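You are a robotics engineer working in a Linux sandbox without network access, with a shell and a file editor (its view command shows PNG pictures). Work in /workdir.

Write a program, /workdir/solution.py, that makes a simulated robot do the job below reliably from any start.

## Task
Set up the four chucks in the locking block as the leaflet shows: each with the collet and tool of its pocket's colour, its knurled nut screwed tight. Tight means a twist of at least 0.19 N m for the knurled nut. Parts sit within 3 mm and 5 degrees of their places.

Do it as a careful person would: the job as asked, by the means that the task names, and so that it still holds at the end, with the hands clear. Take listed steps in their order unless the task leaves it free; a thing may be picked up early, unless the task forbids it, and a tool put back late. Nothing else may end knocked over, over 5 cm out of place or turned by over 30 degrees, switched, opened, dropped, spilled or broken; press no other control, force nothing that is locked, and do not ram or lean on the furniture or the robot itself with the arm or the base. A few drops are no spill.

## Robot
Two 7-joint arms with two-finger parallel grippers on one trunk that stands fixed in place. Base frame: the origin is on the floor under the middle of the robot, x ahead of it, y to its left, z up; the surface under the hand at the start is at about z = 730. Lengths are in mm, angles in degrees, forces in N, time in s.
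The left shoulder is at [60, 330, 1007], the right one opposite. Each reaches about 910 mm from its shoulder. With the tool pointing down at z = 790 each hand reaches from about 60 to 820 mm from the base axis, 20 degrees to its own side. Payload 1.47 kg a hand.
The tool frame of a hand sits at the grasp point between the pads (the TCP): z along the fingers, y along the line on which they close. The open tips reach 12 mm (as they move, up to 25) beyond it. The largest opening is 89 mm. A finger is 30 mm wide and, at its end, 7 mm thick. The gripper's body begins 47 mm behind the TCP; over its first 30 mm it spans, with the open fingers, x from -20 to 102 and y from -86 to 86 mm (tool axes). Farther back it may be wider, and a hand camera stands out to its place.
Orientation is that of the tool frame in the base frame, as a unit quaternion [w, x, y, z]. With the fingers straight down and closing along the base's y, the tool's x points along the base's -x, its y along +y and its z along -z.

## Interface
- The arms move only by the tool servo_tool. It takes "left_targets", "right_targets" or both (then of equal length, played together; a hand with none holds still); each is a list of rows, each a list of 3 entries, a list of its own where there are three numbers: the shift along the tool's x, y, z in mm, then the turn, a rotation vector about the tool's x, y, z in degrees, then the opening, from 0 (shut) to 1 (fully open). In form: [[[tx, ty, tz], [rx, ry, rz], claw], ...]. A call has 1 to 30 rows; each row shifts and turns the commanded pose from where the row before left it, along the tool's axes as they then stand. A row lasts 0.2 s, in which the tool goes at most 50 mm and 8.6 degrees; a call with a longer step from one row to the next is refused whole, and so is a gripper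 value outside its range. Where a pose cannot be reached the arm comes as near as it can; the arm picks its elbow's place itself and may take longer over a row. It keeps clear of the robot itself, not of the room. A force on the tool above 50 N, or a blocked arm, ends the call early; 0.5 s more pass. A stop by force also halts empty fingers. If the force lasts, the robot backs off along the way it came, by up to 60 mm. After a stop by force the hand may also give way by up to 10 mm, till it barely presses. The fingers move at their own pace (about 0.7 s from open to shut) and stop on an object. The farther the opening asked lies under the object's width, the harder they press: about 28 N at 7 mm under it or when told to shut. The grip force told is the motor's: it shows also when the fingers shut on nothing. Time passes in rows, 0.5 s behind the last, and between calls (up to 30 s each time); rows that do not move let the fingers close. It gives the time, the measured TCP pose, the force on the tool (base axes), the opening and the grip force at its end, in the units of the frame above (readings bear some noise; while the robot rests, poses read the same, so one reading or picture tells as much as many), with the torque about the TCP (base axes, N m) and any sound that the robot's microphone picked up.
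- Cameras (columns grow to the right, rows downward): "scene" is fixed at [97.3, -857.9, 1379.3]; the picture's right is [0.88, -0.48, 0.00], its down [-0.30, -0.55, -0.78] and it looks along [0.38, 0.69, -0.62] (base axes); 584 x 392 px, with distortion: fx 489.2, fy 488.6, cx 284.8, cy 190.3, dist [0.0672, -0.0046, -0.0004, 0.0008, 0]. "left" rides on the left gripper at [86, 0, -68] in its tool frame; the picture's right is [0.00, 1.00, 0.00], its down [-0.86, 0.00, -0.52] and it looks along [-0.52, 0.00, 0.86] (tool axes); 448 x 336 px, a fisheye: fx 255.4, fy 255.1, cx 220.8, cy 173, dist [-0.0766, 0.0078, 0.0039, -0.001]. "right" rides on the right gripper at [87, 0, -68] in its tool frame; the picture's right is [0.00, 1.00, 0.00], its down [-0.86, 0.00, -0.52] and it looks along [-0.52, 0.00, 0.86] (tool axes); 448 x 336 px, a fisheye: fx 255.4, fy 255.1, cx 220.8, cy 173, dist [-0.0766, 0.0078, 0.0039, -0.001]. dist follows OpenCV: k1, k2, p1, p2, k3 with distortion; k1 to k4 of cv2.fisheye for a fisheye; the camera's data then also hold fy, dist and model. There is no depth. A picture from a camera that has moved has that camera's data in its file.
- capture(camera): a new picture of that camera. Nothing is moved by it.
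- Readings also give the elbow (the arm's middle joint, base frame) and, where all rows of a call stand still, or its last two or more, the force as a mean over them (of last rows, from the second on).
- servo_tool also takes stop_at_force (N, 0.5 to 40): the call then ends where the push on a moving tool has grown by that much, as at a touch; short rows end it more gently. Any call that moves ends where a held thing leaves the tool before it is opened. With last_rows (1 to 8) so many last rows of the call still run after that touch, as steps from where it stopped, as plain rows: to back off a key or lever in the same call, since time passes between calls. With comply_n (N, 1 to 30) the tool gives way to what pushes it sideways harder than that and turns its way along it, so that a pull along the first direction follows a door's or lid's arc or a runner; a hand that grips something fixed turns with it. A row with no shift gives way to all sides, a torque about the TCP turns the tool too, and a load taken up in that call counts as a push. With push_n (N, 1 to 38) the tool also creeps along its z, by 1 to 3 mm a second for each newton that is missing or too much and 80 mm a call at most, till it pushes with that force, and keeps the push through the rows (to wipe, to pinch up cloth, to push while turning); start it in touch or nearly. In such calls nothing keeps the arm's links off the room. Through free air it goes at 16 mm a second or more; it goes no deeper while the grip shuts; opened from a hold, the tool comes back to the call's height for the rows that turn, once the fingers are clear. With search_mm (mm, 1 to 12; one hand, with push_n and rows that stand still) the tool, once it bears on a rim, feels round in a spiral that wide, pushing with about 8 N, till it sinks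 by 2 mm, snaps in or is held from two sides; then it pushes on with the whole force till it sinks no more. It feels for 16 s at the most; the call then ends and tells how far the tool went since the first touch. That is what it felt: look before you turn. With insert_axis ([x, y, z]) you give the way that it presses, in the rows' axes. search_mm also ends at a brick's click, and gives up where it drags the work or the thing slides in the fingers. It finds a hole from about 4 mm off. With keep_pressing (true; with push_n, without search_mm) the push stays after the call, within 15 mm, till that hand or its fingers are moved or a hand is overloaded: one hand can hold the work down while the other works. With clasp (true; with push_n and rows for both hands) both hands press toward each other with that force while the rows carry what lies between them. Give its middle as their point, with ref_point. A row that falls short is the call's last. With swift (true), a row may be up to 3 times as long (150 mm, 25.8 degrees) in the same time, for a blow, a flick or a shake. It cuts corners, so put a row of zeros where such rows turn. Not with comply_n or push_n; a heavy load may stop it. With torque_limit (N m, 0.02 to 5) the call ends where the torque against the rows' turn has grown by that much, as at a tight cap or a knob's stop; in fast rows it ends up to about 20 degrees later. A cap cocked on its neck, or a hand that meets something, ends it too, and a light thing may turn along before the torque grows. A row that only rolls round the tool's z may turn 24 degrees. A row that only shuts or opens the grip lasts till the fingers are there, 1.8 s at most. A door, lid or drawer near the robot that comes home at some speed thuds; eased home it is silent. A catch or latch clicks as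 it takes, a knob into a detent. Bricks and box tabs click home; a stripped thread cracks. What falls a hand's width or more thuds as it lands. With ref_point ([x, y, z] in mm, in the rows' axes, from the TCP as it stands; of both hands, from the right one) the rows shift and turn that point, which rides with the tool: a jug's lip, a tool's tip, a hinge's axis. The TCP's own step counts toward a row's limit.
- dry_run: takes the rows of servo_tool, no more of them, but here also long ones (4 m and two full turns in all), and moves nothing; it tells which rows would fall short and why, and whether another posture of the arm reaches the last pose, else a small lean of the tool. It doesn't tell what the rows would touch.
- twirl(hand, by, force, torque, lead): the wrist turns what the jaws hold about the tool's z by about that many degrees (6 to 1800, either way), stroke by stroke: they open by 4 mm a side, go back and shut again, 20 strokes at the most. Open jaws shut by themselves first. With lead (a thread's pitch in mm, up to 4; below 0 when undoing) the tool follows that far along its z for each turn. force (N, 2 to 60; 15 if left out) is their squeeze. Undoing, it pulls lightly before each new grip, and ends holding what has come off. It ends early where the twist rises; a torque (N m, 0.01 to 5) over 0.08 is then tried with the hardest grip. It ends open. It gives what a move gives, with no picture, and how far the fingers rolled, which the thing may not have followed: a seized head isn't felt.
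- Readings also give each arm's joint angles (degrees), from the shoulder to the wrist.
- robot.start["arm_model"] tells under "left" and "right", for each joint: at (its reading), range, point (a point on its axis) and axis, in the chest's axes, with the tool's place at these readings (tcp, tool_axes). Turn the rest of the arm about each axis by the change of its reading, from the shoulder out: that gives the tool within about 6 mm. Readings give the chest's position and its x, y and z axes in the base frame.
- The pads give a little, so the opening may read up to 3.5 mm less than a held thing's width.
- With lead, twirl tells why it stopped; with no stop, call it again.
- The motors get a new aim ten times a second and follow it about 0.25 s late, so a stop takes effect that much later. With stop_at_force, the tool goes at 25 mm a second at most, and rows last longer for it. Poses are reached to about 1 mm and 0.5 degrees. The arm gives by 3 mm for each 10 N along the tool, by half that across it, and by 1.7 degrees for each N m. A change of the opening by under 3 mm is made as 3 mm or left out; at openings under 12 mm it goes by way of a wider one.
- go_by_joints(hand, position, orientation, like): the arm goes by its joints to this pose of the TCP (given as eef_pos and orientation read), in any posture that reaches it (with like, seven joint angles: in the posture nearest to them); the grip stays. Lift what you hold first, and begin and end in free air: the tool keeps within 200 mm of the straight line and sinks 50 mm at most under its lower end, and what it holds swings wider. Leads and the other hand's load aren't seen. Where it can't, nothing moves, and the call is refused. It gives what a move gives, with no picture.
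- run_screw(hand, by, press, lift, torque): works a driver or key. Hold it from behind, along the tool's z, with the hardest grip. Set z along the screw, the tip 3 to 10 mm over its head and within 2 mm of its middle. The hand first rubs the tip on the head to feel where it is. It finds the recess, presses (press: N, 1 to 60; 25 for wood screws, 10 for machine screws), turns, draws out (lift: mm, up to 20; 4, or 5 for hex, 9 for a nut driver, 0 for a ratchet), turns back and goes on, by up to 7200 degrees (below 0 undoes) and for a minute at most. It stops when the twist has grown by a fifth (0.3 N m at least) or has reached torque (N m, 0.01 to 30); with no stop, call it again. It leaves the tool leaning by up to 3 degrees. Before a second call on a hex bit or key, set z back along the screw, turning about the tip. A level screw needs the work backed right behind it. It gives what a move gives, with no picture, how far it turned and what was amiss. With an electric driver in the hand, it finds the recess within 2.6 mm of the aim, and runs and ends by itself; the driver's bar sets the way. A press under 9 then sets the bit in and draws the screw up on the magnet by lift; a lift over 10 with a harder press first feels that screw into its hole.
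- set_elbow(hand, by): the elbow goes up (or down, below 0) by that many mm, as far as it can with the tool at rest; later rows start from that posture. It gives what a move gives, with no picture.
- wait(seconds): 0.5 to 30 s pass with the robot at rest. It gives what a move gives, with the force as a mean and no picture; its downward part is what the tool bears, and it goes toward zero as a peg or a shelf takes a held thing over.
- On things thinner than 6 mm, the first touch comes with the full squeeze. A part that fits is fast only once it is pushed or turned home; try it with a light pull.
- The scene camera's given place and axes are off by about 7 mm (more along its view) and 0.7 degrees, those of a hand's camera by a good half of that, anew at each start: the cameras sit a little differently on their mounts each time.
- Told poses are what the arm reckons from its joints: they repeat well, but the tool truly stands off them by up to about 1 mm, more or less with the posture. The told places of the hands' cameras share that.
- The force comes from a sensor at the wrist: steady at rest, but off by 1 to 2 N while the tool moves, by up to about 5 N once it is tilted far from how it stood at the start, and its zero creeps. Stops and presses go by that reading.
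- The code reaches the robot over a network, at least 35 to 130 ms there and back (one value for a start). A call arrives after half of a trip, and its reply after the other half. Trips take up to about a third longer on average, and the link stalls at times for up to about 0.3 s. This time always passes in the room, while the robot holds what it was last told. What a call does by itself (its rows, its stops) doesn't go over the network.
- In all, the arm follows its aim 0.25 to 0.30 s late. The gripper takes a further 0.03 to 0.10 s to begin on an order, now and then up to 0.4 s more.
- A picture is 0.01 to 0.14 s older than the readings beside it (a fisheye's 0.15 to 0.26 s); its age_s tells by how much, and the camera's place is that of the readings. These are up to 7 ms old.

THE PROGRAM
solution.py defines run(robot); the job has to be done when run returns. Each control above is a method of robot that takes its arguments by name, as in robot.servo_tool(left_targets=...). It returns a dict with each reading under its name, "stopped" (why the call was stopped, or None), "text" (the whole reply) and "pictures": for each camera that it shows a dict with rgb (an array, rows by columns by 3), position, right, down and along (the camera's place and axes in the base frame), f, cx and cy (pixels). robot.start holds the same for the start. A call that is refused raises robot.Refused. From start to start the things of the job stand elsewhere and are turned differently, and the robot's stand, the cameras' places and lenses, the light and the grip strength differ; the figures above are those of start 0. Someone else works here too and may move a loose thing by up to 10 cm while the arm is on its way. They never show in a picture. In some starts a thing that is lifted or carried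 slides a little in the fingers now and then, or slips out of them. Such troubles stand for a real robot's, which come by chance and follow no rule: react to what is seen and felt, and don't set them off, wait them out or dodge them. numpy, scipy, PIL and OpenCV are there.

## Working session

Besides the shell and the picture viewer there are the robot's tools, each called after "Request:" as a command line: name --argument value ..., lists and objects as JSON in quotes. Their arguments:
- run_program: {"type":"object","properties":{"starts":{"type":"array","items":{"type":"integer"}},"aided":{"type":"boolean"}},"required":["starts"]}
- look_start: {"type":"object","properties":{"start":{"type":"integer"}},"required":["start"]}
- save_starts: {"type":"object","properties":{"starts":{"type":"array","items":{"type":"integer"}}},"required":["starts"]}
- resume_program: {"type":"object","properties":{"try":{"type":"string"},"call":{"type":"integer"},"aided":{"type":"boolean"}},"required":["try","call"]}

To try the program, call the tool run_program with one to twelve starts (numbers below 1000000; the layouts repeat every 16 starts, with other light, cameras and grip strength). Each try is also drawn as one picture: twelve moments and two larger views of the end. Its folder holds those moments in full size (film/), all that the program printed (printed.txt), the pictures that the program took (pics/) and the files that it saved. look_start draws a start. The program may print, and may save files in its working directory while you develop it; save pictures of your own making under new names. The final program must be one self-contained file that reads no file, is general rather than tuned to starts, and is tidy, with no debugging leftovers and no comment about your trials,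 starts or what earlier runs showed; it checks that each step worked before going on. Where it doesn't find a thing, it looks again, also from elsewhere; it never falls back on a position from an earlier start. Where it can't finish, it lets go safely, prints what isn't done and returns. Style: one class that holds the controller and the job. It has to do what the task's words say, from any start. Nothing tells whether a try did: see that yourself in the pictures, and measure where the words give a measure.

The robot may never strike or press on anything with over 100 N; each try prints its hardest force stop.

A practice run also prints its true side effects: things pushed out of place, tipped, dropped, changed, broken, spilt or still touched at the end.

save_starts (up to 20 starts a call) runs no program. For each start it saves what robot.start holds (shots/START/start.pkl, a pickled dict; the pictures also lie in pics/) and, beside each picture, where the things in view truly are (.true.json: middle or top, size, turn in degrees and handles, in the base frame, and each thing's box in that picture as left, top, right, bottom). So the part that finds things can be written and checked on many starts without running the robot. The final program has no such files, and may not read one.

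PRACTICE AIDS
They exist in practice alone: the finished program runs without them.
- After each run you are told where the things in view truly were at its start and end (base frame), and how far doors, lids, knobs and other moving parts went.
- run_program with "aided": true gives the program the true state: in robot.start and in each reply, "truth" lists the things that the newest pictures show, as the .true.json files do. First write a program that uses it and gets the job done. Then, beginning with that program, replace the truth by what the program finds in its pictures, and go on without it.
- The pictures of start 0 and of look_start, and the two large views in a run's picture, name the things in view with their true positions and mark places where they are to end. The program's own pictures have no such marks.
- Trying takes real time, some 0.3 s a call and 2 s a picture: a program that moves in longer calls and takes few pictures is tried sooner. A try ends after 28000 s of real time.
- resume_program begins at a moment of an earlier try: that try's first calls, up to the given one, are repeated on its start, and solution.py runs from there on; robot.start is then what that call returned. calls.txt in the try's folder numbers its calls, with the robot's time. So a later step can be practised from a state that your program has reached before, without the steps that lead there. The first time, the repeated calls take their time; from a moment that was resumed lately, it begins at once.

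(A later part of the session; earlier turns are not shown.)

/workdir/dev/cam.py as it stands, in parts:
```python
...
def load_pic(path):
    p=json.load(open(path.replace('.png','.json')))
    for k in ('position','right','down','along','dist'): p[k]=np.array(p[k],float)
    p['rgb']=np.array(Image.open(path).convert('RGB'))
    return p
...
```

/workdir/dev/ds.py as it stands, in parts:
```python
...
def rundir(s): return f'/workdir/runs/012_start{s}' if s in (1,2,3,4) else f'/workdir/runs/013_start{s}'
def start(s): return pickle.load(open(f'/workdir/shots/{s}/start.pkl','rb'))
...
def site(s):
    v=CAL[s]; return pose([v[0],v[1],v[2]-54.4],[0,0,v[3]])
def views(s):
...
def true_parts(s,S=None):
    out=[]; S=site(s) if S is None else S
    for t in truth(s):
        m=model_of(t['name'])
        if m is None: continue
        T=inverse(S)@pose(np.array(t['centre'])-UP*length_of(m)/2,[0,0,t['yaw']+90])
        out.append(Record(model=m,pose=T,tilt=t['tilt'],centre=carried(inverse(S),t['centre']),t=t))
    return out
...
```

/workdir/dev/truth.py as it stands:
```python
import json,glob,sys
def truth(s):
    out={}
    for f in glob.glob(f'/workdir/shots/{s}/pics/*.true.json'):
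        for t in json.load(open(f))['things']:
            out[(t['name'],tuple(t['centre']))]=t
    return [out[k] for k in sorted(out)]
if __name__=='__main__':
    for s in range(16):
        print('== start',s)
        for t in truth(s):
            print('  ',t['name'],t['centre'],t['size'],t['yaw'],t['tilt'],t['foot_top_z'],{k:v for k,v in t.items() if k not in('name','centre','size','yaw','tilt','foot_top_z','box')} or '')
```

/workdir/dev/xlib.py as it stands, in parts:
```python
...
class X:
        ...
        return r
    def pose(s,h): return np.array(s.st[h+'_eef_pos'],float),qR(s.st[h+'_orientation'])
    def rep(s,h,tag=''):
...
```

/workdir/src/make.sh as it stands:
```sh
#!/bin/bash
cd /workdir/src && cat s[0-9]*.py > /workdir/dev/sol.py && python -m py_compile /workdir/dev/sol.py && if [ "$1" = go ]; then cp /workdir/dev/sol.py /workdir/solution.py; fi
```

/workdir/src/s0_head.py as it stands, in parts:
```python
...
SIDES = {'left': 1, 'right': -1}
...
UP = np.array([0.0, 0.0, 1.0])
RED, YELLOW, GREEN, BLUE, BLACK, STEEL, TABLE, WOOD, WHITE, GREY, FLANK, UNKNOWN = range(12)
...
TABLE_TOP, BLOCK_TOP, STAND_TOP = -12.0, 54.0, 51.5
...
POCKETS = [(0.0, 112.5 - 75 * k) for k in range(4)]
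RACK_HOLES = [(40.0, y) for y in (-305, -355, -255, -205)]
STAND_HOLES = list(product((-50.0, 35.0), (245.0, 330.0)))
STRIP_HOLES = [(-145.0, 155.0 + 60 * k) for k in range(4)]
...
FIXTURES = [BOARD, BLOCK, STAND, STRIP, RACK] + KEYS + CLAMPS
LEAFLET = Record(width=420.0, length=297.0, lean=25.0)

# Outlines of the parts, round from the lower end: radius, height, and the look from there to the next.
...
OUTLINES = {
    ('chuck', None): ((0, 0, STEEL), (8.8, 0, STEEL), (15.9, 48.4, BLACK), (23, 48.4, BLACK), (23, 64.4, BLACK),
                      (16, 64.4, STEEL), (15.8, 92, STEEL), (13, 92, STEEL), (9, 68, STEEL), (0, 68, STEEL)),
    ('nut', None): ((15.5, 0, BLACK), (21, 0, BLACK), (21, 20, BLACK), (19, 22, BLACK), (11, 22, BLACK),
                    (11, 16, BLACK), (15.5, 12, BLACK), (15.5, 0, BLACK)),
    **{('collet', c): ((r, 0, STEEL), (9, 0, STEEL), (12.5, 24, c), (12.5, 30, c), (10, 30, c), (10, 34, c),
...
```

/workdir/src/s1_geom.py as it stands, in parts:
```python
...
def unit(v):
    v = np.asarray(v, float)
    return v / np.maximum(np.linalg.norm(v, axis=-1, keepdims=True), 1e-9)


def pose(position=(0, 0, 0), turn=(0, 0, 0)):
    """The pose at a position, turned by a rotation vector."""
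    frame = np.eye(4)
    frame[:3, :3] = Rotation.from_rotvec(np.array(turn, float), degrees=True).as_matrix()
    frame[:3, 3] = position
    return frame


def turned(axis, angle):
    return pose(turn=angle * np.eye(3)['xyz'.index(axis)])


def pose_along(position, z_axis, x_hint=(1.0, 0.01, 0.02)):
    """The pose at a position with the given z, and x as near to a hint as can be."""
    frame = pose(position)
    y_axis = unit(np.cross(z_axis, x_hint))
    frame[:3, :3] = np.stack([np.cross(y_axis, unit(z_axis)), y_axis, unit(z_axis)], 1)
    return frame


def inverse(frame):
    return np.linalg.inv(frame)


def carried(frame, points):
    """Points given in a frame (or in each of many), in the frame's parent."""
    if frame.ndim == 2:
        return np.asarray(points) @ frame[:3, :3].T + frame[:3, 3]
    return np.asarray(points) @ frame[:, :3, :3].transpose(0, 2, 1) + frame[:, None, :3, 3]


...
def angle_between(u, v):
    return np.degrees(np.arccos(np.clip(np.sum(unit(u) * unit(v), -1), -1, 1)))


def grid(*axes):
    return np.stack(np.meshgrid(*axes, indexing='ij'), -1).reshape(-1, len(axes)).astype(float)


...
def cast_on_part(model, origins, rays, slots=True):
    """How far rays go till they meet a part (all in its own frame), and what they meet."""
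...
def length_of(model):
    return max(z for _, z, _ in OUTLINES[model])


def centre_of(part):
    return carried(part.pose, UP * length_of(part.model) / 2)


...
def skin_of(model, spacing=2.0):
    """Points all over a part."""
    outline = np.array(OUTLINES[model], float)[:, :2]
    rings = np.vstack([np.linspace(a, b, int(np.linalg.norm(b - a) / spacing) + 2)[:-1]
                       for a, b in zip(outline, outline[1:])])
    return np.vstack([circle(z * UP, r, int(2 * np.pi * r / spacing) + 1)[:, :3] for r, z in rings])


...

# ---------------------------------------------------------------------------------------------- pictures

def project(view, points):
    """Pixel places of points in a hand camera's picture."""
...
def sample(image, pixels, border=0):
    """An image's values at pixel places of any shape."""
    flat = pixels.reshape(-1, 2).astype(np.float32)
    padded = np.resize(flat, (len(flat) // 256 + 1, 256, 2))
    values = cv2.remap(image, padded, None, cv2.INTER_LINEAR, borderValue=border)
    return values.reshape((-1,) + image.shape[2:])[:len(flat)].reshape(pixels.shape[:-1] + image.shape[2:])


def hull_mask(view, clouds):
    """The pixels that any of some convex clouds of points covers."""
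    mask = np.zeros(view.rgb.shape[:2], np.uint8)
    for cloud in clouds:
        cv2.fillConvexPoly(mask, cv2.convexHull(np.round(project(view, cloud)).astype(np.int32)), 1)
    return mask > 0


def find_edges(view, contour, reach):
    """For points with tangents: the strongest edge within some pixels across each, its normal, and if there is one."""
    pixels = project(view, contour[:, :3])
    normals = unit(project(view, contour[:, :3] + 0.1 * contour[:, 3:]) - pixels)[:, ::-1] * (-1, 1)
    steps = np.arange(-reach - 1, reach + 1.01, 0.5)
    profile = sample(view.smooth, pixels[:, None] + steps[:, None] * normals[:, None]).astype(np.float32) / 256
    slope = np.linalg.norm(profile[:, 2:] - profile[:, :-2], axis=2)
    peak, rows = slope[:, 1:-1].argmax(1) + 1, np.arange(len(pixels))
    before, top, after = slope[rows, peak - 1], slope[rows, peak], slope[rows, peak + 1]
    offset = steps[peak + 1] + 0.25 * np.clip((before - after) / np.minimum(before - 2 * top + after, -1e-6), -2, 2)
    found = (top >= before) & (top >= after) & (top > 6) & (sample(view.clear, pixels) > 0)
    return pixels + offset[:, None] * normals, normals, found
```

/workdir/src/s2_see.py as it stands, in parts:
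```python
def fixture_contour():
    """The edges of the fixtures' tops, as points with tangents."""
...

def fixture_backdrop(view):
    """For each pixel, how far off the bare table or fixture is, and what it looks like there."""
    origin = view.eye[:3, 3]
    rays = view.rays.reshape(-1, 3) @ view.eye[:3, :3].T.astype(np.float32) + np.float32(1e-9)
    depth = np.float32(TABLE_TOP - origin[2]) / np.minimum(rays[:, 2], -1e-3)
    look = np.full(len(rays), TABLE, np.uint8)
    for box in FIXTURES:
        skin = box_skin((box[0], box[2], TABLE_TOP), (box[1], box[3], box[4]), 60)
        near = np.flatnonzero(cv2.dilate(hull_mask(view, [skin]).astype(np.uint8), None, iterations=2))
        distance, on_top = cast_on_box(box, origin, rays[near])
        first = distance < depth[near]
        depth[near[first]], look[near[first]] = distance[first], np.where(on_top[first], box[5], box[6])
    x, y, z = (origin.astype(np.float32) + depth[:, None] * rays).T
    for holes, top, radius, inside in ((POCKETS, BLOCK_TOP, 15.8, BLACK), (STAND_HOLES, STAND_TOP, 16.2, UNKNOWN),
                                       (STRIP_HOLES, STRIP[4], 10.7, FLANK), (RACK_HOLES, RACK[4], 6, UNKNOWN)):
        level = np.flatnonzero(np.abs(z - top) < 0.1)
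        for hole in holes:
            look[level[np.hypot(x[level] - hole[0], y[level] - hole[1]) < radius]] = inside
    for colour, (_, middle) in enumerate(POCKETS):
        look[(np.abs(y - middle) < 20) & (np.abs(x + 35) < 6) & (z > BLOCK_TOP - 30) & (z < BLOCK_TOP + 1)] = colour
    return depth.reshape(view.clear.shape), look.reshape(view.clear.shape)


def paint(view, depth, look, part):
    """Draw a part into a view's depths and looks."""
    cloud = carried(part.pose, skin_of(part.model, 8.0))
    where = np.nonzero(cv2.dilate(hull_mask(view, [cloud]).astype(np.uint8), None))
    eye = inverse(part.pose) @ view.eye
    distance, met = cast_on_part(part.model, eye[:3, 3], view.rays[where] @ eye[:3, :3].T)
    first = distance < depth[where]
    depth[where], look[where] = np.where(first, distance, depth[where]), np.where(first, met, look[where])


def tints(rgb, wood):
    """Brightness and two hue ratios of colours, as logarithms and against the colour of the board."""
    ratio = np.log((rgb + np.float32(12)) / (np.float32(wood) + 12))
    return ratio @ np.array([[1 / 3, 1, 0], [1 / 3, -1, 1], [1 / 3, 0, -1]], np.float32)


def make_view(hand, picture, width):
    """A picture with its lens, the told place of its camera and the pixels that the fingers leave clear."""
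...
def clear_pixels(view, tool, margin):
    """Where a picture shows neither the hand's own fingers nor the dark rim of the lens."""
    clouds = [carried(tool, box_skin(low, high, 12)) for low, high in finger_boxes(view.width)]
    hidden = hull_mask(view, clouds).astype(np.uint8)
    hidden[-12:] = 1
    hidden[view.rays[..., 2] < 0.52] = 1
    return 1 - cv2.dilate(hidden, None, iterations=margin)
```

```bash
cd /workdir/src
python - <<'E'
s=open('s0_head.py').read()
s=s.replace("LEAFLET = Record(width=420.0, length=297.0, lean=25.0)\n","TABLE_EDGES = ((-240, -630), (500, 630))\nLEAFLET = Record(width=420.0, length=304.0, lean=30.0)\n")
s+='''
# How each material shows in a picture: the middle and the spread of its tints (see tints).
TINTS = (
    (RED, (-0.55, 0.65, -0.15), (0.35, 0.2, 0.09)), (YELLOW, (-0.3, 0.1, 0.6), (0.3, 0.05, 0.18)),
    (GREEN, (-0.6, -0.56, 0.2), (0.3, 0.15, 0.09)), (BLUE, (-0.55, -0.31, -0.66), (0.3, 0.11, 0.1)),
    (BLACK, (-1.0, -0.09, -0.22), (0.25, 0.035, 0.05)), (BLACK, (-1.6, -0.04, -0.1), (0.35, 0.06, 0.1)),
    (STEEL, (-0.25, -0.1, -0.21), (0.38, 0.03, 0.04)), (STEEL, (-0.5, -0.02, -0.06), (0.3, 0.035, 0.07)),
    (TABLE, (-0.43, -0.28, -0.39), (0.13, 0.035, 0.035)), (WOOD, (-0.04, 0.0, -0.01), (0.18, 0.015, 0.03)),
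    (WHITE, (0.22, -0.085, -0.18), (0.13, 0.018, 0.025)), (GREY, (0.13, -0.1, -0.23), (0.15, 0.018, 0.025)),
    (FLANK, (-0.44, -0.02, -0.07), (0.2, 0.025, 0.045)),
)
FULL_EVIDENCE = 25
# Each part is sought by its most telling patch: the patch's height along the part's axis.
PATCH_HEIGHT = {'chuck': 56.0, 'collet': 29.0, 'tool': 44.0, 'nut': 11.0}
'''
open('s0_head.py','w').write(s)
s=open('s2_see.py').read()
a=s.index("def fixture_backdrop"); b=s.index("    origin = view.eye")
s=s[:a]+'def fixture_backdrop(view, leaflet):\n    """For each pixel, how far off the bare table, fixture or leaflet is, and what it looks like there."""\n'+s[b:]
s=s.replace("""    for holes, top, radius, inside in""","""    (x0, y0), (x1, y1) = TABLE_EDGES
    look[(x < x0 + 5) | (x > x1) | (y < y0 + 5) | (y > y1 - 5)] = UNKNOWN
    for holes, top, radius, inside in""")
s=s.replace("""    return depth.reshape(view.clear.shape), look.reshape(view.clear.shape)
""","""    if leaflet is not None:
        local, heading = carried(inverse(leaflet), origin), rays @ leaflet[:3, :3].astype(np.float32)
        distance = -local[0] / heading[:, 0]
        across, up = local[1] + distance * heading[:, 1], local[2] + distance * heading[:, 2]
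        met = (distance > 0) & (distance < depth) & (np.abs(across) < LEAFLET.width / 2 + 5) & (up < LEAFLET.length)
        depth[met], look[met] = distance[met], UNKNOWN
    return depth.reshape(view.clear.shape), look.reshape(view.clear.shape)
""")
a=s.index("def paint("); b=s.index("def tints")
s=s[:a]+'''def sprite(view, part):
    """The pixels round a part in a view, with its depth and look at each."""
    cloud = carried(part.pose, skin_of(part.model, 8.0))
    where = np.nonzero(cv2.dilate(hull_mask(view, [cloud]).astype(np.uint8), None))
    eye = inverse(part.pose) @ view.eye
    return (where,) + cast_on_part(part.model, eye[:3, 3], view.rays[where] @ eye[:3, :3].T, part.slots_known)


'''+s[b:]
s+='''

def likeness(view, wood):
    """For each material, ten times the log likelihood of each pixel."""
    tint = np.moveaxis(tints(view.smooth / np.float32(256), wood), -1, 0)
    density = np.full((UNKNOWN + 1,) + view.clear.shape, 1, np.float32)
    for material, middle, spread in TINTS:
        square = sum(((t - m) / s) ** 2 for t, m, s in zip(tint, middle, spread))
        density[material] += (1 + square / 6) ** -4.5 / np.float32(np.prod(spread))
    return (10 * np.log(density)).astype(np.int8)


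def stage(view, parts):
    """Set how strongly each pixel speaks for each material of a part, over the fixtures and the given parts."""
    depth, look = view.bare_depth.copy(), view.bare_look.copy()
    sprites = {}
    for part in parts:
        key = part.pose.tobytes()
        where, distance, met = sprites[key] = view.sprites.get(key) or sprite(view, part)
        first = distance < depth[where]
        depth[where], look[where] = np.where(first, distance, depth[where]), np.where(first, met, look[where])
    expected = view.like[:TABLE].max(0) - FULL_EVIDENCE
    for shift in ((0, 0), (2, 0), (-2, 0), (0, 2), (0, -2)):
        expected = np.maximum(expected, np.take_along_axis(view.like, np.roll(look, shift, (0, 1))[None], 0)[0])
    view.evidence = np.maximum(view.like[:TABLE] - expected, -FULL_EVIDENCE)
    view.open_to = np.where((look != UNKNOWN) & (view.clear > 0), depth + 3, 0).astype(np.float16)
    view.depth, view.sprites = depth.astype(np.float16), sprites


def pixels_in_sight(view, points):
    """Rows and columns of points, and whether the view has anything to say about each."""
    columns, rows = np.moveaxis(np.rint(project(view, points)).astype(np.int32), -1, 0)
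    rows, columns = rows.clip(0, view.clear.shape[0] - 1), columns.clip(0, view.clear.shape[1] - 1)
    offset = points - view.eye[:3, 3]
    return rows, columns, np.einsum('...k,...k', offset, offset) < view.open_to[rows, columns].astype(np.float32) ** 2


@lru_cache(None)
def aspects(model, count=200):
    """What is seen of a part from every third degree off its axis: points, their materials and the area of each."""
    length, step = length_of(model), 0.5 if model[0] == 'tool' else 1.0
    radius = max(r for r, _, _ in OUTLINES[model])
    reach = np.hypot(radius, length / 2)
    plane = grid(np.arange(-reach, reach, step), np.arange(step / 2 - radius, radius, step), [200])
    points, materials, areas = [], [], []
    for angle in range(0, 181, 3):
        frame = pose(UP * length / 2) @ turned('y', angle)
        origins, rays = carried(frame, plane), np.tile(-frame[:3, 2], (len(plane), 1))
        depth, look = cast_on_part(model, origins, rays, slots=False)
        met = np.flatnonzero(look != UNKNOWN)
        chosen = met[(np.arange(count) * 0.618034 % 1 * len(met)).astype(int)]
        points.append((origins + depth.clip(0, 400)[:, None] * rays)[chosen] - UP * PATCH_HEIGHT[model[0]])
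        materials.append(look[chosen])
        areas.append(len(met) * step * step / count)
    return np.float32(points), np.array(materials), np.array(areas)


def weigh(model, patches, axes, views, count=200):
    """For many placings of a part: the area that speaks for it less that against it, and the area in sight."""
    points, materials, areas = aspects(model)
    score, sight, total = 0.0, 0.0, 1e-9
    for view in views:
        toward = unit(view.eye[:3, 3] - patches)
        aspect = np.rint(angle_between(toward, axes) / 3).astype(int)
        side = unit(np.cross(axes, toward))
        frames = np.stack([np.cross(side, axes), side, axes], 1)
        rows, columns, seen = pixels_in_sight(view, points[aspect, :count] @ frames + patches[:, None])
        weight = 1 / max(np.linalg.norm(view.eye[:3, 3] - patches[0]), 150)
        area = weight * areas[aspect] * points.shape[1] / count
        score += area * (view.evidence[materials[aspect, :count], rows, columns] * seen).sum(1) / FULL_EVIDENCE
        sight += area * seen.sum(1)
        total += weight
    return score / total, sight / total


def best_views(views, point, count):
    """The nearest views that show a point."""
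    showing = [view for view in views if pixels_in_sight(view, point + 8 * UP)[2]]
    return sorted(showing, key=lambda view: np.linalg.norm(view.eye[:3, 3] - point))[:count]


def climb(model, patch, axis, views, shift, lean, rounds=10):
    """Improve a part's placing by random tries in ever finer steps; shift may differ between the axes."""
    random = np.random.default_rng(0)
    for step in np.geomspace(1, 0.15, rounds):
        noise = random.normal(size=(24, 6)) * step
        noise = np.vstack([np.zeros(6), noise, -noise])
        patches, axes = patch + noise[:, :3] * shift, unit(axis + noise[:, 3:] * np.radians(lean))
        elite = np.argsort(-weigh(model, patches, axes, views, 200 if step < 0.4 else 80)[0])[:7]
        patch, axis = patches[elite].mean(0), unit(axes[elite].mean(0))
    return patch, axis


def new_part(model, patch, axis):
    frame = pose_along(patch - PATCH_HEIGHT[model[0]] * axis, axis)
    return Record(model=model, pose=frame, slots_known=False, seated=False, tries=0)


def patch_of(part):
    return carried(part.pose, UP * PATCH_HEIGHT[part.model[0]])


def support(part, views):
    """The area that speaks for a part where it is believed to be, and the area in sight."""
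    return [value[0] for value in weigh(part.model, patch_of(part)[None], part.pose[None, :3, 2], views)]


@lru_cache(None)
def directions(count=90):
    """Unit vectors spread evenly over the sphere."""
    z, angle = np.linspace(1, -1, count), np.arange(count) * 2.399963
    return np.column_stack([np.sqrt(1 - z * z) * np.cos(angle), np.sqrt(1 - z * z) * np.sin(angle), z])


def fit_at(model, seed, views):
    """The best pose of a part with its patch near a point."""
    axes = directions()
    order = np.argsort(-weigh(model, np.tile(seed, (len(axes), 1)), axes, views, 80)[0])
    starts = [UP] + [axes[k] for k in order[:1] if angle_between(axes[k], UP) > 30]
    starts += [axes[k] for k in order if min(angle_between(axes[k], np.array(starts))) > 60][:1]
    fits = [new_part(model, *climb(model, seed, axis, views, 6.0, 14.0)) for axis in starts]
    return max(fits, key=lambda part: support(part, views)[0])


def fixture_height(points):
    """The height of the table or fixture under points, with its holes open."""
    x, y = points[..., 0], points[..., 1]
    height = np.full(x.shape, TABLE_TOP)
    for x0, x1, y0, y1, top, _, _ in FIXTURES:
        height = np.where((x >= x0) & (x <= x1) & (y >= y0) & (y <= y1), np.maximum(height, top), height)
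    for holes, radius in ((POCKETS, 16.5), (STAND_HOLES, 16.5), (STRIP_HOLES, 11), (RACK_HOLES, 7)):
        for hole in holes:
            height[np.hypot(x - hole[0], y - hole[1]) < radius] = 0
    return height


def seeds(materials, views):
    """For each material, the points over the table at which the views agree in showing it."""
    xs, ys = [np.arange(low, high, 5) for low, high in zip(*TABLE_EDGES)]
    floor = grid(xs[xs < 300], ys, [0])
    floor[:, 2] = fixture_height(floor)
    lifts = np.array([5, 13, 21, 29, 44, 56])
    points = (floor + lifts[:, None, None] * UP).astype(np.float32)
    votes, voters = np.zeros((len(materials),) + points.shape[:2], np.float32), np.full(points.shape[:2], 0.5)
    for view in views:
        rows, columns, seen = pixels_in_sight(view, points)
        votes += (view.evidence[:, rows, columns][materials] > FULL_EVIDENCE / 2) * seen
        voters += seen
    found = {}
    for material, vote in zip(materials, votes):
        share = (vote / voters * (voters > 2)).reshape(len(lifts), -1, len(ys))
        share = ndimage.gaussian_filter(share, (0, 1, 1) if material != BLACK else (0, 2, 2))
        best = share.max(0)
        peaks = np.flatnonzero((best == ndimage.maximum_filter(best, 7)) & (best > 0.15))
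        peaks = peaks[np.argsort(-best.ravel()[peaks])][:14 if material == BLACK else 3]
        found[material] = points[share.argmax(0).ravel()[peaks], peaks].astype(float)
    return found
'''
open('s2_see.py','w').write(s)
E
cat > s4_class.py <<'E'


class ChuckSetter:
    """Finds the parts with the hand cameras and puts them together in the leaflet's order."""

    def __init__(self, robot):
        self.robot = robot
        self.state = dict(robot.start)
        self.site = np.eye(4)
        self.camera_error = {hand: np.zeros(6) for hand in SIDES}
        self.camera_seat = {hand: inverse(self.told_pose(hand)) @ self.start_view(hand).mount for hand in SIDES}
        self.wood = {}
        self.leaflet = None
        self.parts = []

    def told_pose(self, hand):
        w, x, y, z = self.state[hand + '_orientation']
        return pose(self.state[hand + '_eef_pos'], Rotation.from_quat([x, y, z, w]).as_rotvec(degrees=True))

    def start_view(self, hand):
        return make_view(hand, self.robot.start['pictures'][hand], self.robot.start[hand + '_width'])

    # ------------------------------------------------------------------------------------------ the site

    def aim(self, view):
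        """Place a view's camera in the site by what is known so far."""
        error = self.camera_error[view.hand]
        view.eye = inverse(self.site) @ view.mount @ pose(error[:3], error[3:])
        view.tool = inverse(self.site) @ view.mount @ inverse(self.camera_seat[view.hand])
        view.clear = clear_pixels(view, view.tool, 2 if error.any() else 12)
        return view

    def read(self, view):
        """Work out what a view would show without any parts, and what its pixels look like."""
        view.bare_depth, view.bare_look = fixture_backdrop(self.aim(view), self.leaflet)
        board = view.rgb[(view.bare_look == WOOD) & (view.clear > 0)]
        if len(board) > 3000 or view.hand not in self.wood:
            self.wood[view.hand] = np.median(board, 0) if len(board) else np.array([175, 155, 122])
        view.like, view.sprites = likeness(view, self.wood[view.hand]), {}
        return view

    def find_block(self, views):
        """Put the site where the row of colour labels and pockets is; False if the views don't show it."""
        self.site = pose((0, 0, 742))
        xs, ys = np.arange(200, 1000, 3), np.arange(-600, 600, 3)
        plane = grid(xs, ys, [BLOCK_TOP])
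        maps = np.zeros((BLACK + 1, len(xs), len(ys)), np.float32)
        for view in map(self.aim, views):
            like = likeness(view, np.percentile(view.rgb[..., 1], 80) * np.array([1.12, 1, 0.8]))
            label = np.where(view.clear, like.argmax(0), UNKNOWN).astype(np.uint8)
            for material, layer in enumerate(maps):
                shown = sample(np.float32(label == material), project(view, plane)).reshape(layer.shape)
                np.maximum(layer, cv2.GaussianBlur(shown, (0, 0), 1.2), out=layer)
        marks = [(c, -34, y + dy) for c, (_, y) in enumerate(POCKETS) for dy in (-12, 0, 12)]
        marks += [(BLACK, x, y) for x, y in POCKETS]
        fits = []
        for yaw in range(-20, 21, 2):
            score = sum(np.roll(maps[material], -np.rint(carried(turned('z', yaw), (x, y, 0))[:2] / 3).astype(int),
                                (0, 1)) for material, x, y in marks) / len(marks)
            row, column = np.unravel_index(score.argmax(), score.shape)
            fits.append((score.max(), xs[row], ys[column], yaw))
        score, x, y, yaw = max(fits)
        self.site = self.site @ pose((x, y, 0), (0, 0, yaw))
        return score > 0.45

    def calibrate(self, views):
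        """Fit the site and the errors of the cameras' mounts to the edges of the fixtures."""
        contour, first = fixture_contour(), self.site

        def apply(values):
            self.site = first @ pose(values[:3], values[3] * UP)
            self.camera_error = {'left': values[4:10], 'right': values[10:]}
            errors = {hand: pose(error[:3], error[3:]) for hand, error in self.camera_error.items()}
            for view in views:
                view.eye = inverse(self.site) @ view.mount @ errors[view.hand]

        def misses(values):
            apply(values)
            return np.concatenate([edge_misses(view, *found) for view, found in zip(views, edges)]
                                  + [values[4:] / np.tile((3, 3, 6, 0.5, 0.5, 0.5), 2)])

        values = np.concatenate([np.zeros(4), self.camera_error['left'], self.camera_error['right']])
        for reach in (9, 6, 4, 3, 2):
            edges = [matched_edges(view, contour, reach) for view in map(self.aim, views)]
            values = least_squares(misses, values, loss='cauchy', f_scale=reach / 5, max_nfev=8).x
            apply(values)

    def find_leaflet(self, views):
        """Find the leaning leaflet, which stands in the hands' way behind the board."""
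        places = grid(np.arange(130, 300, 6), np.arange(-240, 241, 12), np.arange(-20, 21, 2.5))
        frames = np.array([pose(TABLE_TOP * UP, yaw * UP) @ turned('y', LEAFLET.lean) for yaw in places[:17, 2]])
        face = grid([0], np.linspace(-0.49, 0.49, 15) * LEAFLET.width, (8, 25, 60, 120))
        points = np.tile(carried(frames, face), (len(places) // 17, 1, 1)) + (places * (1, 1, 0))[:, None]
        score = 0
        for view in views:
            paper = np.maximum(view.like[WHITE], view.like[FLANK]) > view.like[TABLE]
            vote = np.where(paper, 1, -3 * (view.like[TABLE] > 50)) * (view.bare_look == TABLE) * view.clear
            score += sample(np.float32(vote), project(view, points.astype(np.float32))).sum(1)
        x, y, yaw = places[score.argmax()]
        self.leaflet = pose((x, y, TABLE_TOP), yaw * UP) @ turned('y', LEAFLET.lean)

    # ------------------------------------------------------------------------------------------ the parts

    def missing(self):
        """The kinds of part of which fewer are known than the job needs."""
        known = [part.model for part in self.parts]
        return [model for model in OUTLINES if known.count(model) < (4 if model[1] is None else 1)]

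    def detect(self, views):
        """Add the missing parts that the views show, the plainest first."""
        for view in views:
            stage(view, self.parts)
        material = {model: BLACK if model[1] is None else model[1] for model in self.missing()}
        found = seeds(sorted(set(material.values())), views)
        rivals = [fit_at(model, seed, best_views(views, seed, 6))
                  for model in material for seed in found[material[model]]]
        while True:
            rivals = [part for part in rivals if part.model in self.missing()]
            scores = [support(part, best_views(views, patch_of(part), 8)) for part in rivals]
            scores = [score * (score > 0.25 * sight) for score, sight in scores]
            if not any(scores):
                return
            part = rivals.pop(int(np.argmax(scores)))
            part.score = max(scores), support(part, best_views(views, patch_of(part), 8))[1]
            self.parts.append(part)
            for view in views:
                stage(view, self.parts)
E
python - <<'E'
s=open('/workdir/src/s1_geom.py').read()
a=s.index("def find_edges")
s=s[:a]+'''def matched_edges(view, contour, reach):
    """Those of a contour's points that have an edge within some pixels: the points, the edges, their normals."""
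    pixels = project(view, contour[:, :3])
    normals = unit(project(view, contour[:, :3] + 0.1 * contour[:, 3:]) - pixels)[:, ::-1] * (-1, 1)
    steps = np.arange(-reach - 1, reach + 1.01, 0.5)
    profile = sample(view.smooth, pixels[:, None] + steps[:, None] * normals[:, None]).astype(np.float32) / 256
    slope = np.linalg.norm(profile[:, 2:] - profile[:, :-2], axis=2)
    peak, rows = slope[:, 1:-1].argmax(1) + 1, np.arange(len(pixels))
    before, top, after = slope[rows, peak - 1], slope[rows, peak], slope[rows, peak + 1]
    offset = steps[peak + 1] + 0.25 * np.clip((before - after) / np.minimum(before - 2 * top + after, -1e-6), -2, 2)
    edges = pixels + offset[:, None] * normals
    found = (top >= before) & (top >= after) & (top > 6) & (sample(view.clear, edges) > 0)
    return contour[found, :3], edges[found], normals[found]


def edge_misses(view, points, edges, normals):
    return np.sum((project(view, points) - edges) * normals, 1)
'''
open('/workdir/src/s1_geom.py','w').write(s)
s=open('/workdir/src/s2_see.py').read()
s=s.replace("    return 1 - cv2.dilate(hidden, None, iterations=margin)","    hidden[0] = hidden[:, [0, -1]] = 1\n    return 1 - cv2.dilate(hidden, None, iterations=margin)")
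open('/workdir/src/s2_see.py','w').write(s)
E
./make.sh; cd ../dev; cat >> ds.py <<'E'
def raw_views(s):
    return [make_view(hand,load_pic(f),0 if s in (1,2,3,4) and '000_' not in f else 88.8) for hand in ('left','right') for f in sorted(glob.glob(rundir(s)+f'/pics/*_{hand}.png'))]
def setter(s): return ChuckSetter(Record(start=start(s)))
def compare(J,T,tag=''):
    used=set(); out=[]
    for t in T:
        c=[(np.linalg.norm(centre_of(p)-t.centre),i) for i,p in enumerate(J.parts) if p.model==t.model]
        if not c or min(c)[0]>25: out.append(f'{tag} MISSED {t.model} {t.centre.round()} tilt {t.tilt}'); continue
        i=min(c)[1]; used.add(i); p=J.parts[i]
        out.append((t,p,centre_of(p)-t.centre,angle_between(p.pose[:3,2],UP)))
    for i,p in enumerate(J.parts):
        if i not in used: out.append(f'{tag} EXTRA {p.model} {centre_of(p).round()} {getattr(p,"score",0)}')
    return out
E
cat > t5.py <<'E'
from ds import *
import time
for s in map(int,sys.argv[1:]):
    t0=time.time(); J=setter(s); V0=[J.start_view(h) for h in SIDES]; ok=J.find_block(V0); e0=(inverse(site(s))@J.site)
    J.calibrate(V0); e1=(inverse(site(s))@J.site); t1=time.time()
    V=raw_views(s); J.calibrate(V); t2=time.time()
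    for v in V: J.read(v)
    J.find_leaflet(V)
    for v in V: J.read(v)
    t3=time.time(); J.detect(V); t4=time.time()
    print(s,ok,e0[:3,3].round(1),e1[:3,3].round(1),J.site[:3,3].round(1),J.leaflet[:2,3],np.degrees(np.arctan2(-J.leaflet[0,1],J.leaflet[1,1])).round(1),np.diff([t0,t1,t2,t3,t4]).round(1))
    for r in compare(J,true_parts(s,J.site)):
        if isinstance(r,str): print('  ',r)
        else: print('  ',r[0].model,r[2].round(1),'tilt',r[0].tilt,r[3].round(),np.round(r[1].score),round(r[1].score[0]/r[1].score[1],2))
    pickle.dump((J.site,J.camera_error,J.leaflet,J.parts),open(f'det{s}.pkl','wb'))
E
export OMP_NUM_THREADS=1; (python t5.py 0 > o0.txt 2>&1 & python t5.py 11 >o1.txt 2>&1; wait); cat o0.txt o1.txt
```

```text
/workdir/dev/sol.py:315: RuntimeWarning: divide by zero encountered in divide
  distance = -local[0] / heading[:, 0]
/workdir/dev/sol.py:381: RuntimeWarning: overflow encountered in cast
  view.depth, view.sprites = depth.astype(np.float16), sprites
Traceback (most recent call last):
  File "/workdir/dev/t5.py", line 10, in <module>
    t3=time.time(); J.detect(V); t4=time.time()
                    ~~~~~~~~^^^
  File "/workdir/dev/sol.py", line 630, in detect
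    scores = [support(part, best_views(views, patch_of(part), 8)) for part in rivals]
              ~~~~~~~^^^^^^^^^^^^^^^^^^^^^^^^^^^^^^^^^^^^^^^^^^^^
  File "/workdir/dev/sol.py", line 459, in support
    return [value[0] for value in weigh(part.model, patch_of(part)[None], part.pose[None, :3, 2], views)]
            ~~~~~^^^
TypeError: 'float' object is not subscriptable
/workdir/dev/sol.py:381: RuntimeWarning: overflow encountered in cast
  view.depth, view.sprites = depth.astype(np.float16), sprites
Traceback (most recent call last):
  File "/workdir/dev/t5.py", line 10, in <module>
    t3=time.time(); J.detect(V); t4=time.time()
                    ~~~~~~~~^^^
  File "/workdir/dev/sol.py", line 630, in detect
    scores = [support(part, best_views(views, patch_of(part), 8)) for part in rivals]
              ~~~~~~~^^^^^^^^^^^^^^^^^^^^^^^^^^^^^^^^^^^^^^^^^^^^
  File "/workdir/dev/sol.py", line 459, in support
    return [value[0] for value in weigh(part.model, patch_of(part)[None], part.pose[None, :3, 2], views)]
            ~~~~~^^^
TypeError: 'float' object is not subscriptable
```

```bash
cd /workdir/src; wc -l s*.py; python - <<'E'
s=open('s2_see.py').read()
s=s.replace("score, sight, total = 0.0, 0.0, 1e-9","score, sight, total = np.zeros(len(axes)), np.zeros(len(axes)), 1e-9")
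s=s.replace("distance = -local[0] / heading[:, 0]","distance = -local[0] / np.maximum(heading[:, 0], 1e-3)")
s=s.replace("np.minimum(rays[:, 2], -1e-3)","np.minimum(rays[:, 2], -0.05)")
open('s2_see.py','w').write(s)
E
./make.sh; cd ../dev; export OMP_NUM_THREADS=1; (python t5.py 0 > o0.txt 2>&1 & python t5.py 11 >o1.txt 2>&1; wait); cat o0.txt o1.txt
```

```text
   73 s0_head.py
  201 s1_geom.py
  237 s2_see.py
  127 s4_class.py
  638 total
0 True [-0.4  0.6 -0.4] [ 4.4 -0.1 -5.1] [488.3 -69.5 742.8] [172.  48.] 5.0 [ 0.8  2.5 11.  22.6]
   ('collet', 3) [-0.2  0.5  1.5] tilt 0 2.0 [333. 498.] 0.67
   ('chuck', None) [-1.6 -0.6  1. ] tilt 0 6.0 [1222. 1992.] 0.61
   ('chuck', None) [-2.6  0.3  1.6] tilt 0 3.0 [1385. 2070.] 0.67
   ('chuck', None) [-1.  -0.1  2.5] tilt 0 1.0 [1248. 2081.] 0.6
   ('chuck', None) [1.5 1.1 1.4] tilt 0 4.0 [1269. 2054.] 0.62
   ('tool', 2) [ 1.2  0.3 -0.8] tilt 0 2.0 [106. 282.] 0.38
   ('collet', 2) [-2.3 -0.4  1.3] tilt 0 8.0 [484. 580.] 0.83
   ('nut', None) [ -1.8  -4.6 -11.7] tilt 0 28.0 [1050. 1439.] 0.73
   ('nut', None) [-0.  -0.3 -2.6] tilt 0 68.0 [ 922. 1293.] 0.71
   ('nut', None) [ 1.2  0.2 -3.1] tilt 0 154.0 [ 848. 1367.] 0.62
   ('nut', None) [ 2.9 -0.3 -4.3] tilt 0 16.0 [ 765. 1358.] 0.56
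   ('tool', 1) [ 1.2 -1.2 -1. ] tilt 0 2.0 [225. 343.] 0.66
   ('collet', 0) [-0.8  1.3  0.6] tilt 0 5.0 [529. 591.] 0.9
   ('tool', 3) [ 0.8  0.4 -1.8] tilt 0 1.0 [203. 403.] 0.5
   ('tool', 0) [ 1.1 -0.1 -0.5] tilt 0 1.0 [118. 245.] 0.48
   ('collet', 1) [-0.2 -0.8 -0.1] tilt 0 6.0 [475. 588.] 0.81
11 True [ 1.6 -7.4 -0.5] [-0.9 -4.9  5.5] [489.3  79.3 742.6] [172.  60.] -2.5 [ 0.9  2.3 10.8 24.5]
   ('collet', 3) [ 0.1 -1.2  0.8] tilt 0 4.0 [389. 518.] 0.75
   ('chuck', None) [ 2.8 -0.   0.1] tilt 0 13.0 [ 562. 1122.] 0.5
    MISSED ('chuck', None) [-40. 412.  33.] tilt 0
   ('chuck', None) [-11.7  -5.4  -0.7] tilt 93 115.0 [1533. 2235.] 0.69
   ('chuck', None) [ 0.4 -0.1  0.7] tilt 0 1.0 [1563. 2288.] 0.68
   ('tool', 2) [ 1.3 -0.9 -0.3] tilt 0 1.0 [ 95. 247.] 0.39
   ('collet', 2) [-0.5 -0.4  0.2] tilt 0 2.0 [483. 563.] 0.86
   ('nut', None) [-1.  -0.3 -1.3] tilt 24 29.0 [ 940. 1208.] 0.78
   ('nut', None) [-0.5 -1.5 -3.1] tilt 0 155.0 [ 721. 1268.] 0.57
   ('nut', None) [ 0.2 -1.4 -1.9] tilt 0 51.0 [ 751. 1316.] 0.57
   ('nut', None) [ 1.8 -0.7 -2.2] tilt 0 153.0 [ 758. 1279.] 0.59
   ('tool', 1) [ 0.8 -0.7  1.9] tilt 0 1.0 [230. 360.] 0.64
   ('collet', 0) [-0.3 -1.  -0.2] tilt 0 2.0 [540. 638.] 0.85
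   ('tool', 3) [ 1.8 -1.9 -2.2] tilt 0 3.0 [183. 390.] 0.47
   ('tool', 0) [ 1.2 -2.1 -1. ] tilt 0 1.0 [ 75. 244.] 0.31
   ('collet', 1) [ 2.1 -1.3  2.4] tilt 82 83.0 [662. 749.] 0.88
```

```bash
cd /workdir/src; python - <<'E'
s=open('s0_head.py').read()
s=s.replace("""    (FLANK, (-0.44, -0.02, -0.07), (0.2, 0.025, 0.045)),
""","""    (FLANK, (-0.44, -0.02, -0.07), (0.2, 0.025, 0.045)),
    (WOOD, (-0.75, 0.01, 0.01), (0.35, 0.025, 0.04)), (TABLE, (-0.85, -0.22, -0.33), (0.25, 0.05, 0.05)),
""")
open('s0_head.py','w').write(s)
E
./make.sh; cd ../dev; cat >> ds.py <<'E'
def loaded(s):
    J=setter(s); J.site,J.camera_error,J.leaflet,J.parts=pickle.load(open(f'/workdir/dev/det{s}.pkl','rb'))
    V=[J.read(v) for v in raw_views(s)]
    return J,V
def crop(v,im,c,half=40,size=160):
    u=project(v,c); d=np.linalg.norm(v.eye[:3,3]-c); k=half/d*255/(size/2)
    M=np.array([[k,0,u[0]-k*size/2],[0,k,u[1]-k*size/2]])
    return cv2.warpAffine(im,M,(size,size),flags=cv2.WARP_INVERSE_MAP|cv2.INTER_CUBIC),lambda p:(p-M[:,2])/k
E
cat > t6.py <<'E'
from ds import *
from PIL import Image
R=[]
for s,c in ((0,[-39,-199,11]),(11,[-137,-218,11]),(11,[-40,412,40])):
    J,V=loaded(s); c=np.array(c,float)
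    for v in V: stage(v,[])
    B=best_views(V,c,10); B=B+[B[0]]*(10-len(B)); h=40 if c[2]<20 else 80
    R.append(np.hstack([crop(v,v.rgb,c,h)[0] for v in B]))
    R.append(np.hstack([crop(v,np.dstack([v.evidence[BLACK].clip(0)*10.,v.evidence[STEEL].clip(0)*10.,(v.open_to==0)*200.]).astype(np.uint8),c,h)[0] for v in B]))
Image.fromarray(np.vstack(R)).save('t.png')
E
python t6.py
```

```text
(no output)
```

View /workdir/dev/t.png

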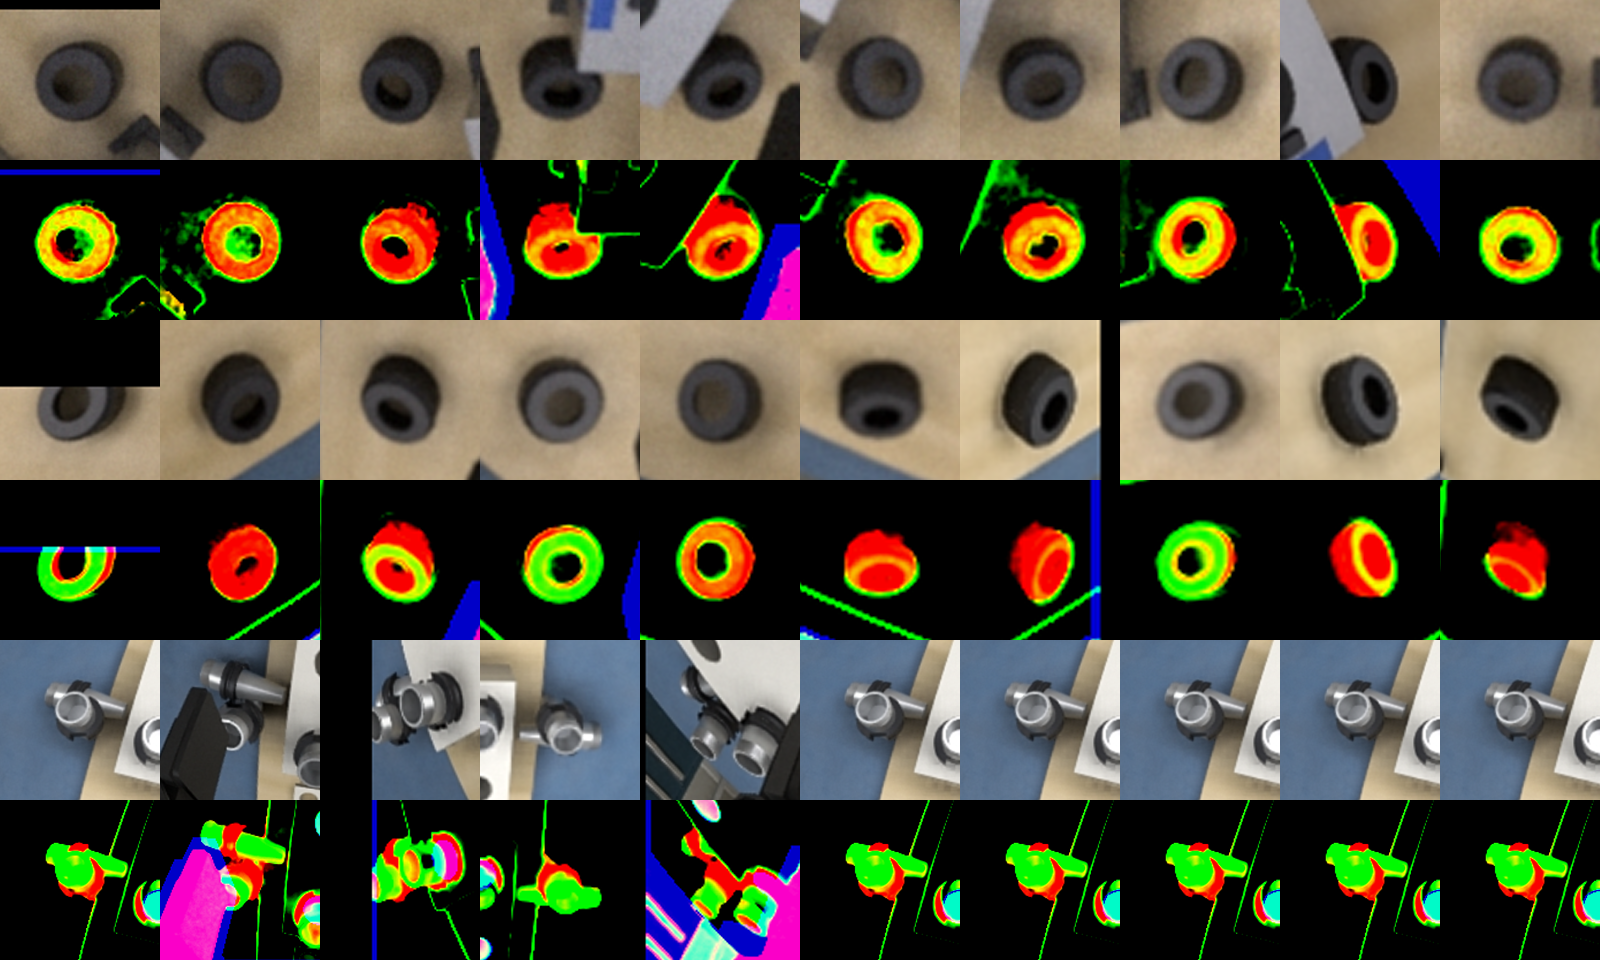

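```bash
cd /workdir/dev; cat > t3.py <<'E'
from ds import *
rng=np.random.default_rng(0); PS={}
for s in range(16):
    V=views(s); P=true_parts(s)
    for v in V:
        v.bare_depth,v.bare_look=fixture_backdrop(v,None); d,l=v.bare_depth.copy(),v.bare_look.copy(); fx=l.copy()
        X=v.eye[:3,3]+d[...,None]*(v.rays@v.eye[:3,:3].T)
        for p in P:
            p.slots_known=True
            if p.tilt<2:
                w,dist,met=sprite(v,p); first=dist<d[w]; d[w]=np.where(first,dist,d[w]); l[w]=np.where(first,met,l[w])
        ispart=d!=v.bare_depth; near=cv2.dilate(ispart.astype(np.uint8),None,iterations=6)>0
        for p in P:
            if p.tilt>=2: l[hull_mask(v,[p.centre+50*unit(rng.normal(size=(60,3)))])]=UNKNOWN
        l[(fx==TABLE)&~ispart&((X[...,0]>150))]=UNKNOWN
        l[v.clear==0]=UNKNOWN
        rgb=v.smooth.astype(np.float32)/256; f=tints(rgb,np.median(rgb[l==WOOD],0))
        for k in range(11):
            m=cv2.erode((l==k).astype(np.uint8),None,iterations=1 if k<6 else 2)>0
            for mm,n in (((m&ispart,400),(m&~ispart,100)) if k<6 else ((m,300),(m&near,150))):
                x=f[mm]
                if len(x): PS.setdefault(k,[]).append(x[rng.integers(0,len(x),min(n,len(x)))])
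PS={k:np.vstack(v) for k,v in PS.items()}; pickle.dump(PS,open('tints.pkl','wb'))
E
cat > t3b.py <<'E'
from ds import *
PS=pickle.load(open('tints.pkl','rb'))
names='RED YELLOW GREEN BLUE BLACK STEEL TABLE WOOD WHITE GREY FLANK'.split()
for k,K in zip(range(11),(1,1,1,1,3,3,2,2,1,1,1)):
    x=PS[k][::5].astype(float); o=np.argsort(x[:,0]-(3*x[:,2] if k in(4,5) else 0)); r=np.zeros((len(x),K))
    for j,c in enumerate(np.array_split(o,K)): r[c,j]=1
    u=np.ones_like(r)
    for it in range(60):
        w=r*u; m=(w.T@x)/w.sum(0)[:,None]; sd=np.sqrt((w[...,None]*(x[:,None]-m)**2).sum(0)/r.sum(0)[:,None])
        d2=(((x[:,None]-m)/sd)**2).sum(-1); r=r.mean(0)*(1+d2/6)**-4.5/sd.prod(1); r/=r.sum(1,keepdims=True); u=9/(6+d2)
    for j in range(K): print(names[k],r.mean(0)[j].round(2),m[j].round(3).tolist(),sd[j].round(3).tolist())
E
python t3.py; python t3b.py
```

```text
RED 1.0 [-0.484, 0.635, -0.147] [0.194, 0.164, 0.048]
YELLOW 1.0 [-0.239, 0.094, 0.588] [0.202, 0.028, 0.189]
GREEN 1.0 [-0.527, -0.568, 0.199] [0.222, 0.149, 0.082]
BLUE 1.0 [-0.492, -0.308, -0.64] [0.22, 0.082, 0.102]
BLACK 0.2 [-1.232, -0.004, -0.051] [0.339, 0.02, 0.051]
BLACK 0.22 [-1.147, -0.055, -0.17] [0.27, 0.015, 0.03]
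BLACK 0.58 [-0.971, -0.095, -0.237] [0.24, 0.017, 0.02]
STEEL 0.22 [-0.507, -0.006, -0.021] [0.142, 0.013, 0.028]
STEEL 0.23 [-0.431, -0.057, -0.136] [0.216, 0.016, 0.031]
STEEL 0.54 [-0.304, -0.099, -0.213] [0.338, 0.012, 0.019]
TABLE 0.53 [-0.431, -0.272, -0.385] [0.093, 0.013, 0.011]
TABLE 0.47 [-0.411, -0.295, -0.405] [0.061, 0.013, 0.011]
WOOD 0.53 [-0.078, 0.007, 0.016] [0.129, 0.006, 0.017]
WOOD 0.47 [0.02, -0.004, -0.014] [0.084, 0.005, 0.014]
WHITE 1.0 [0.232, -0.081, -0.176] [0.083, 0.005, 0.01]
GREY 1.0 [0.153, -0.102, -0.227] [0.095, 0.006, 0.012]
FLANK 1.0 [-0.45, -0.026, -0.073] [0.166, 0.016, 0.035]
```

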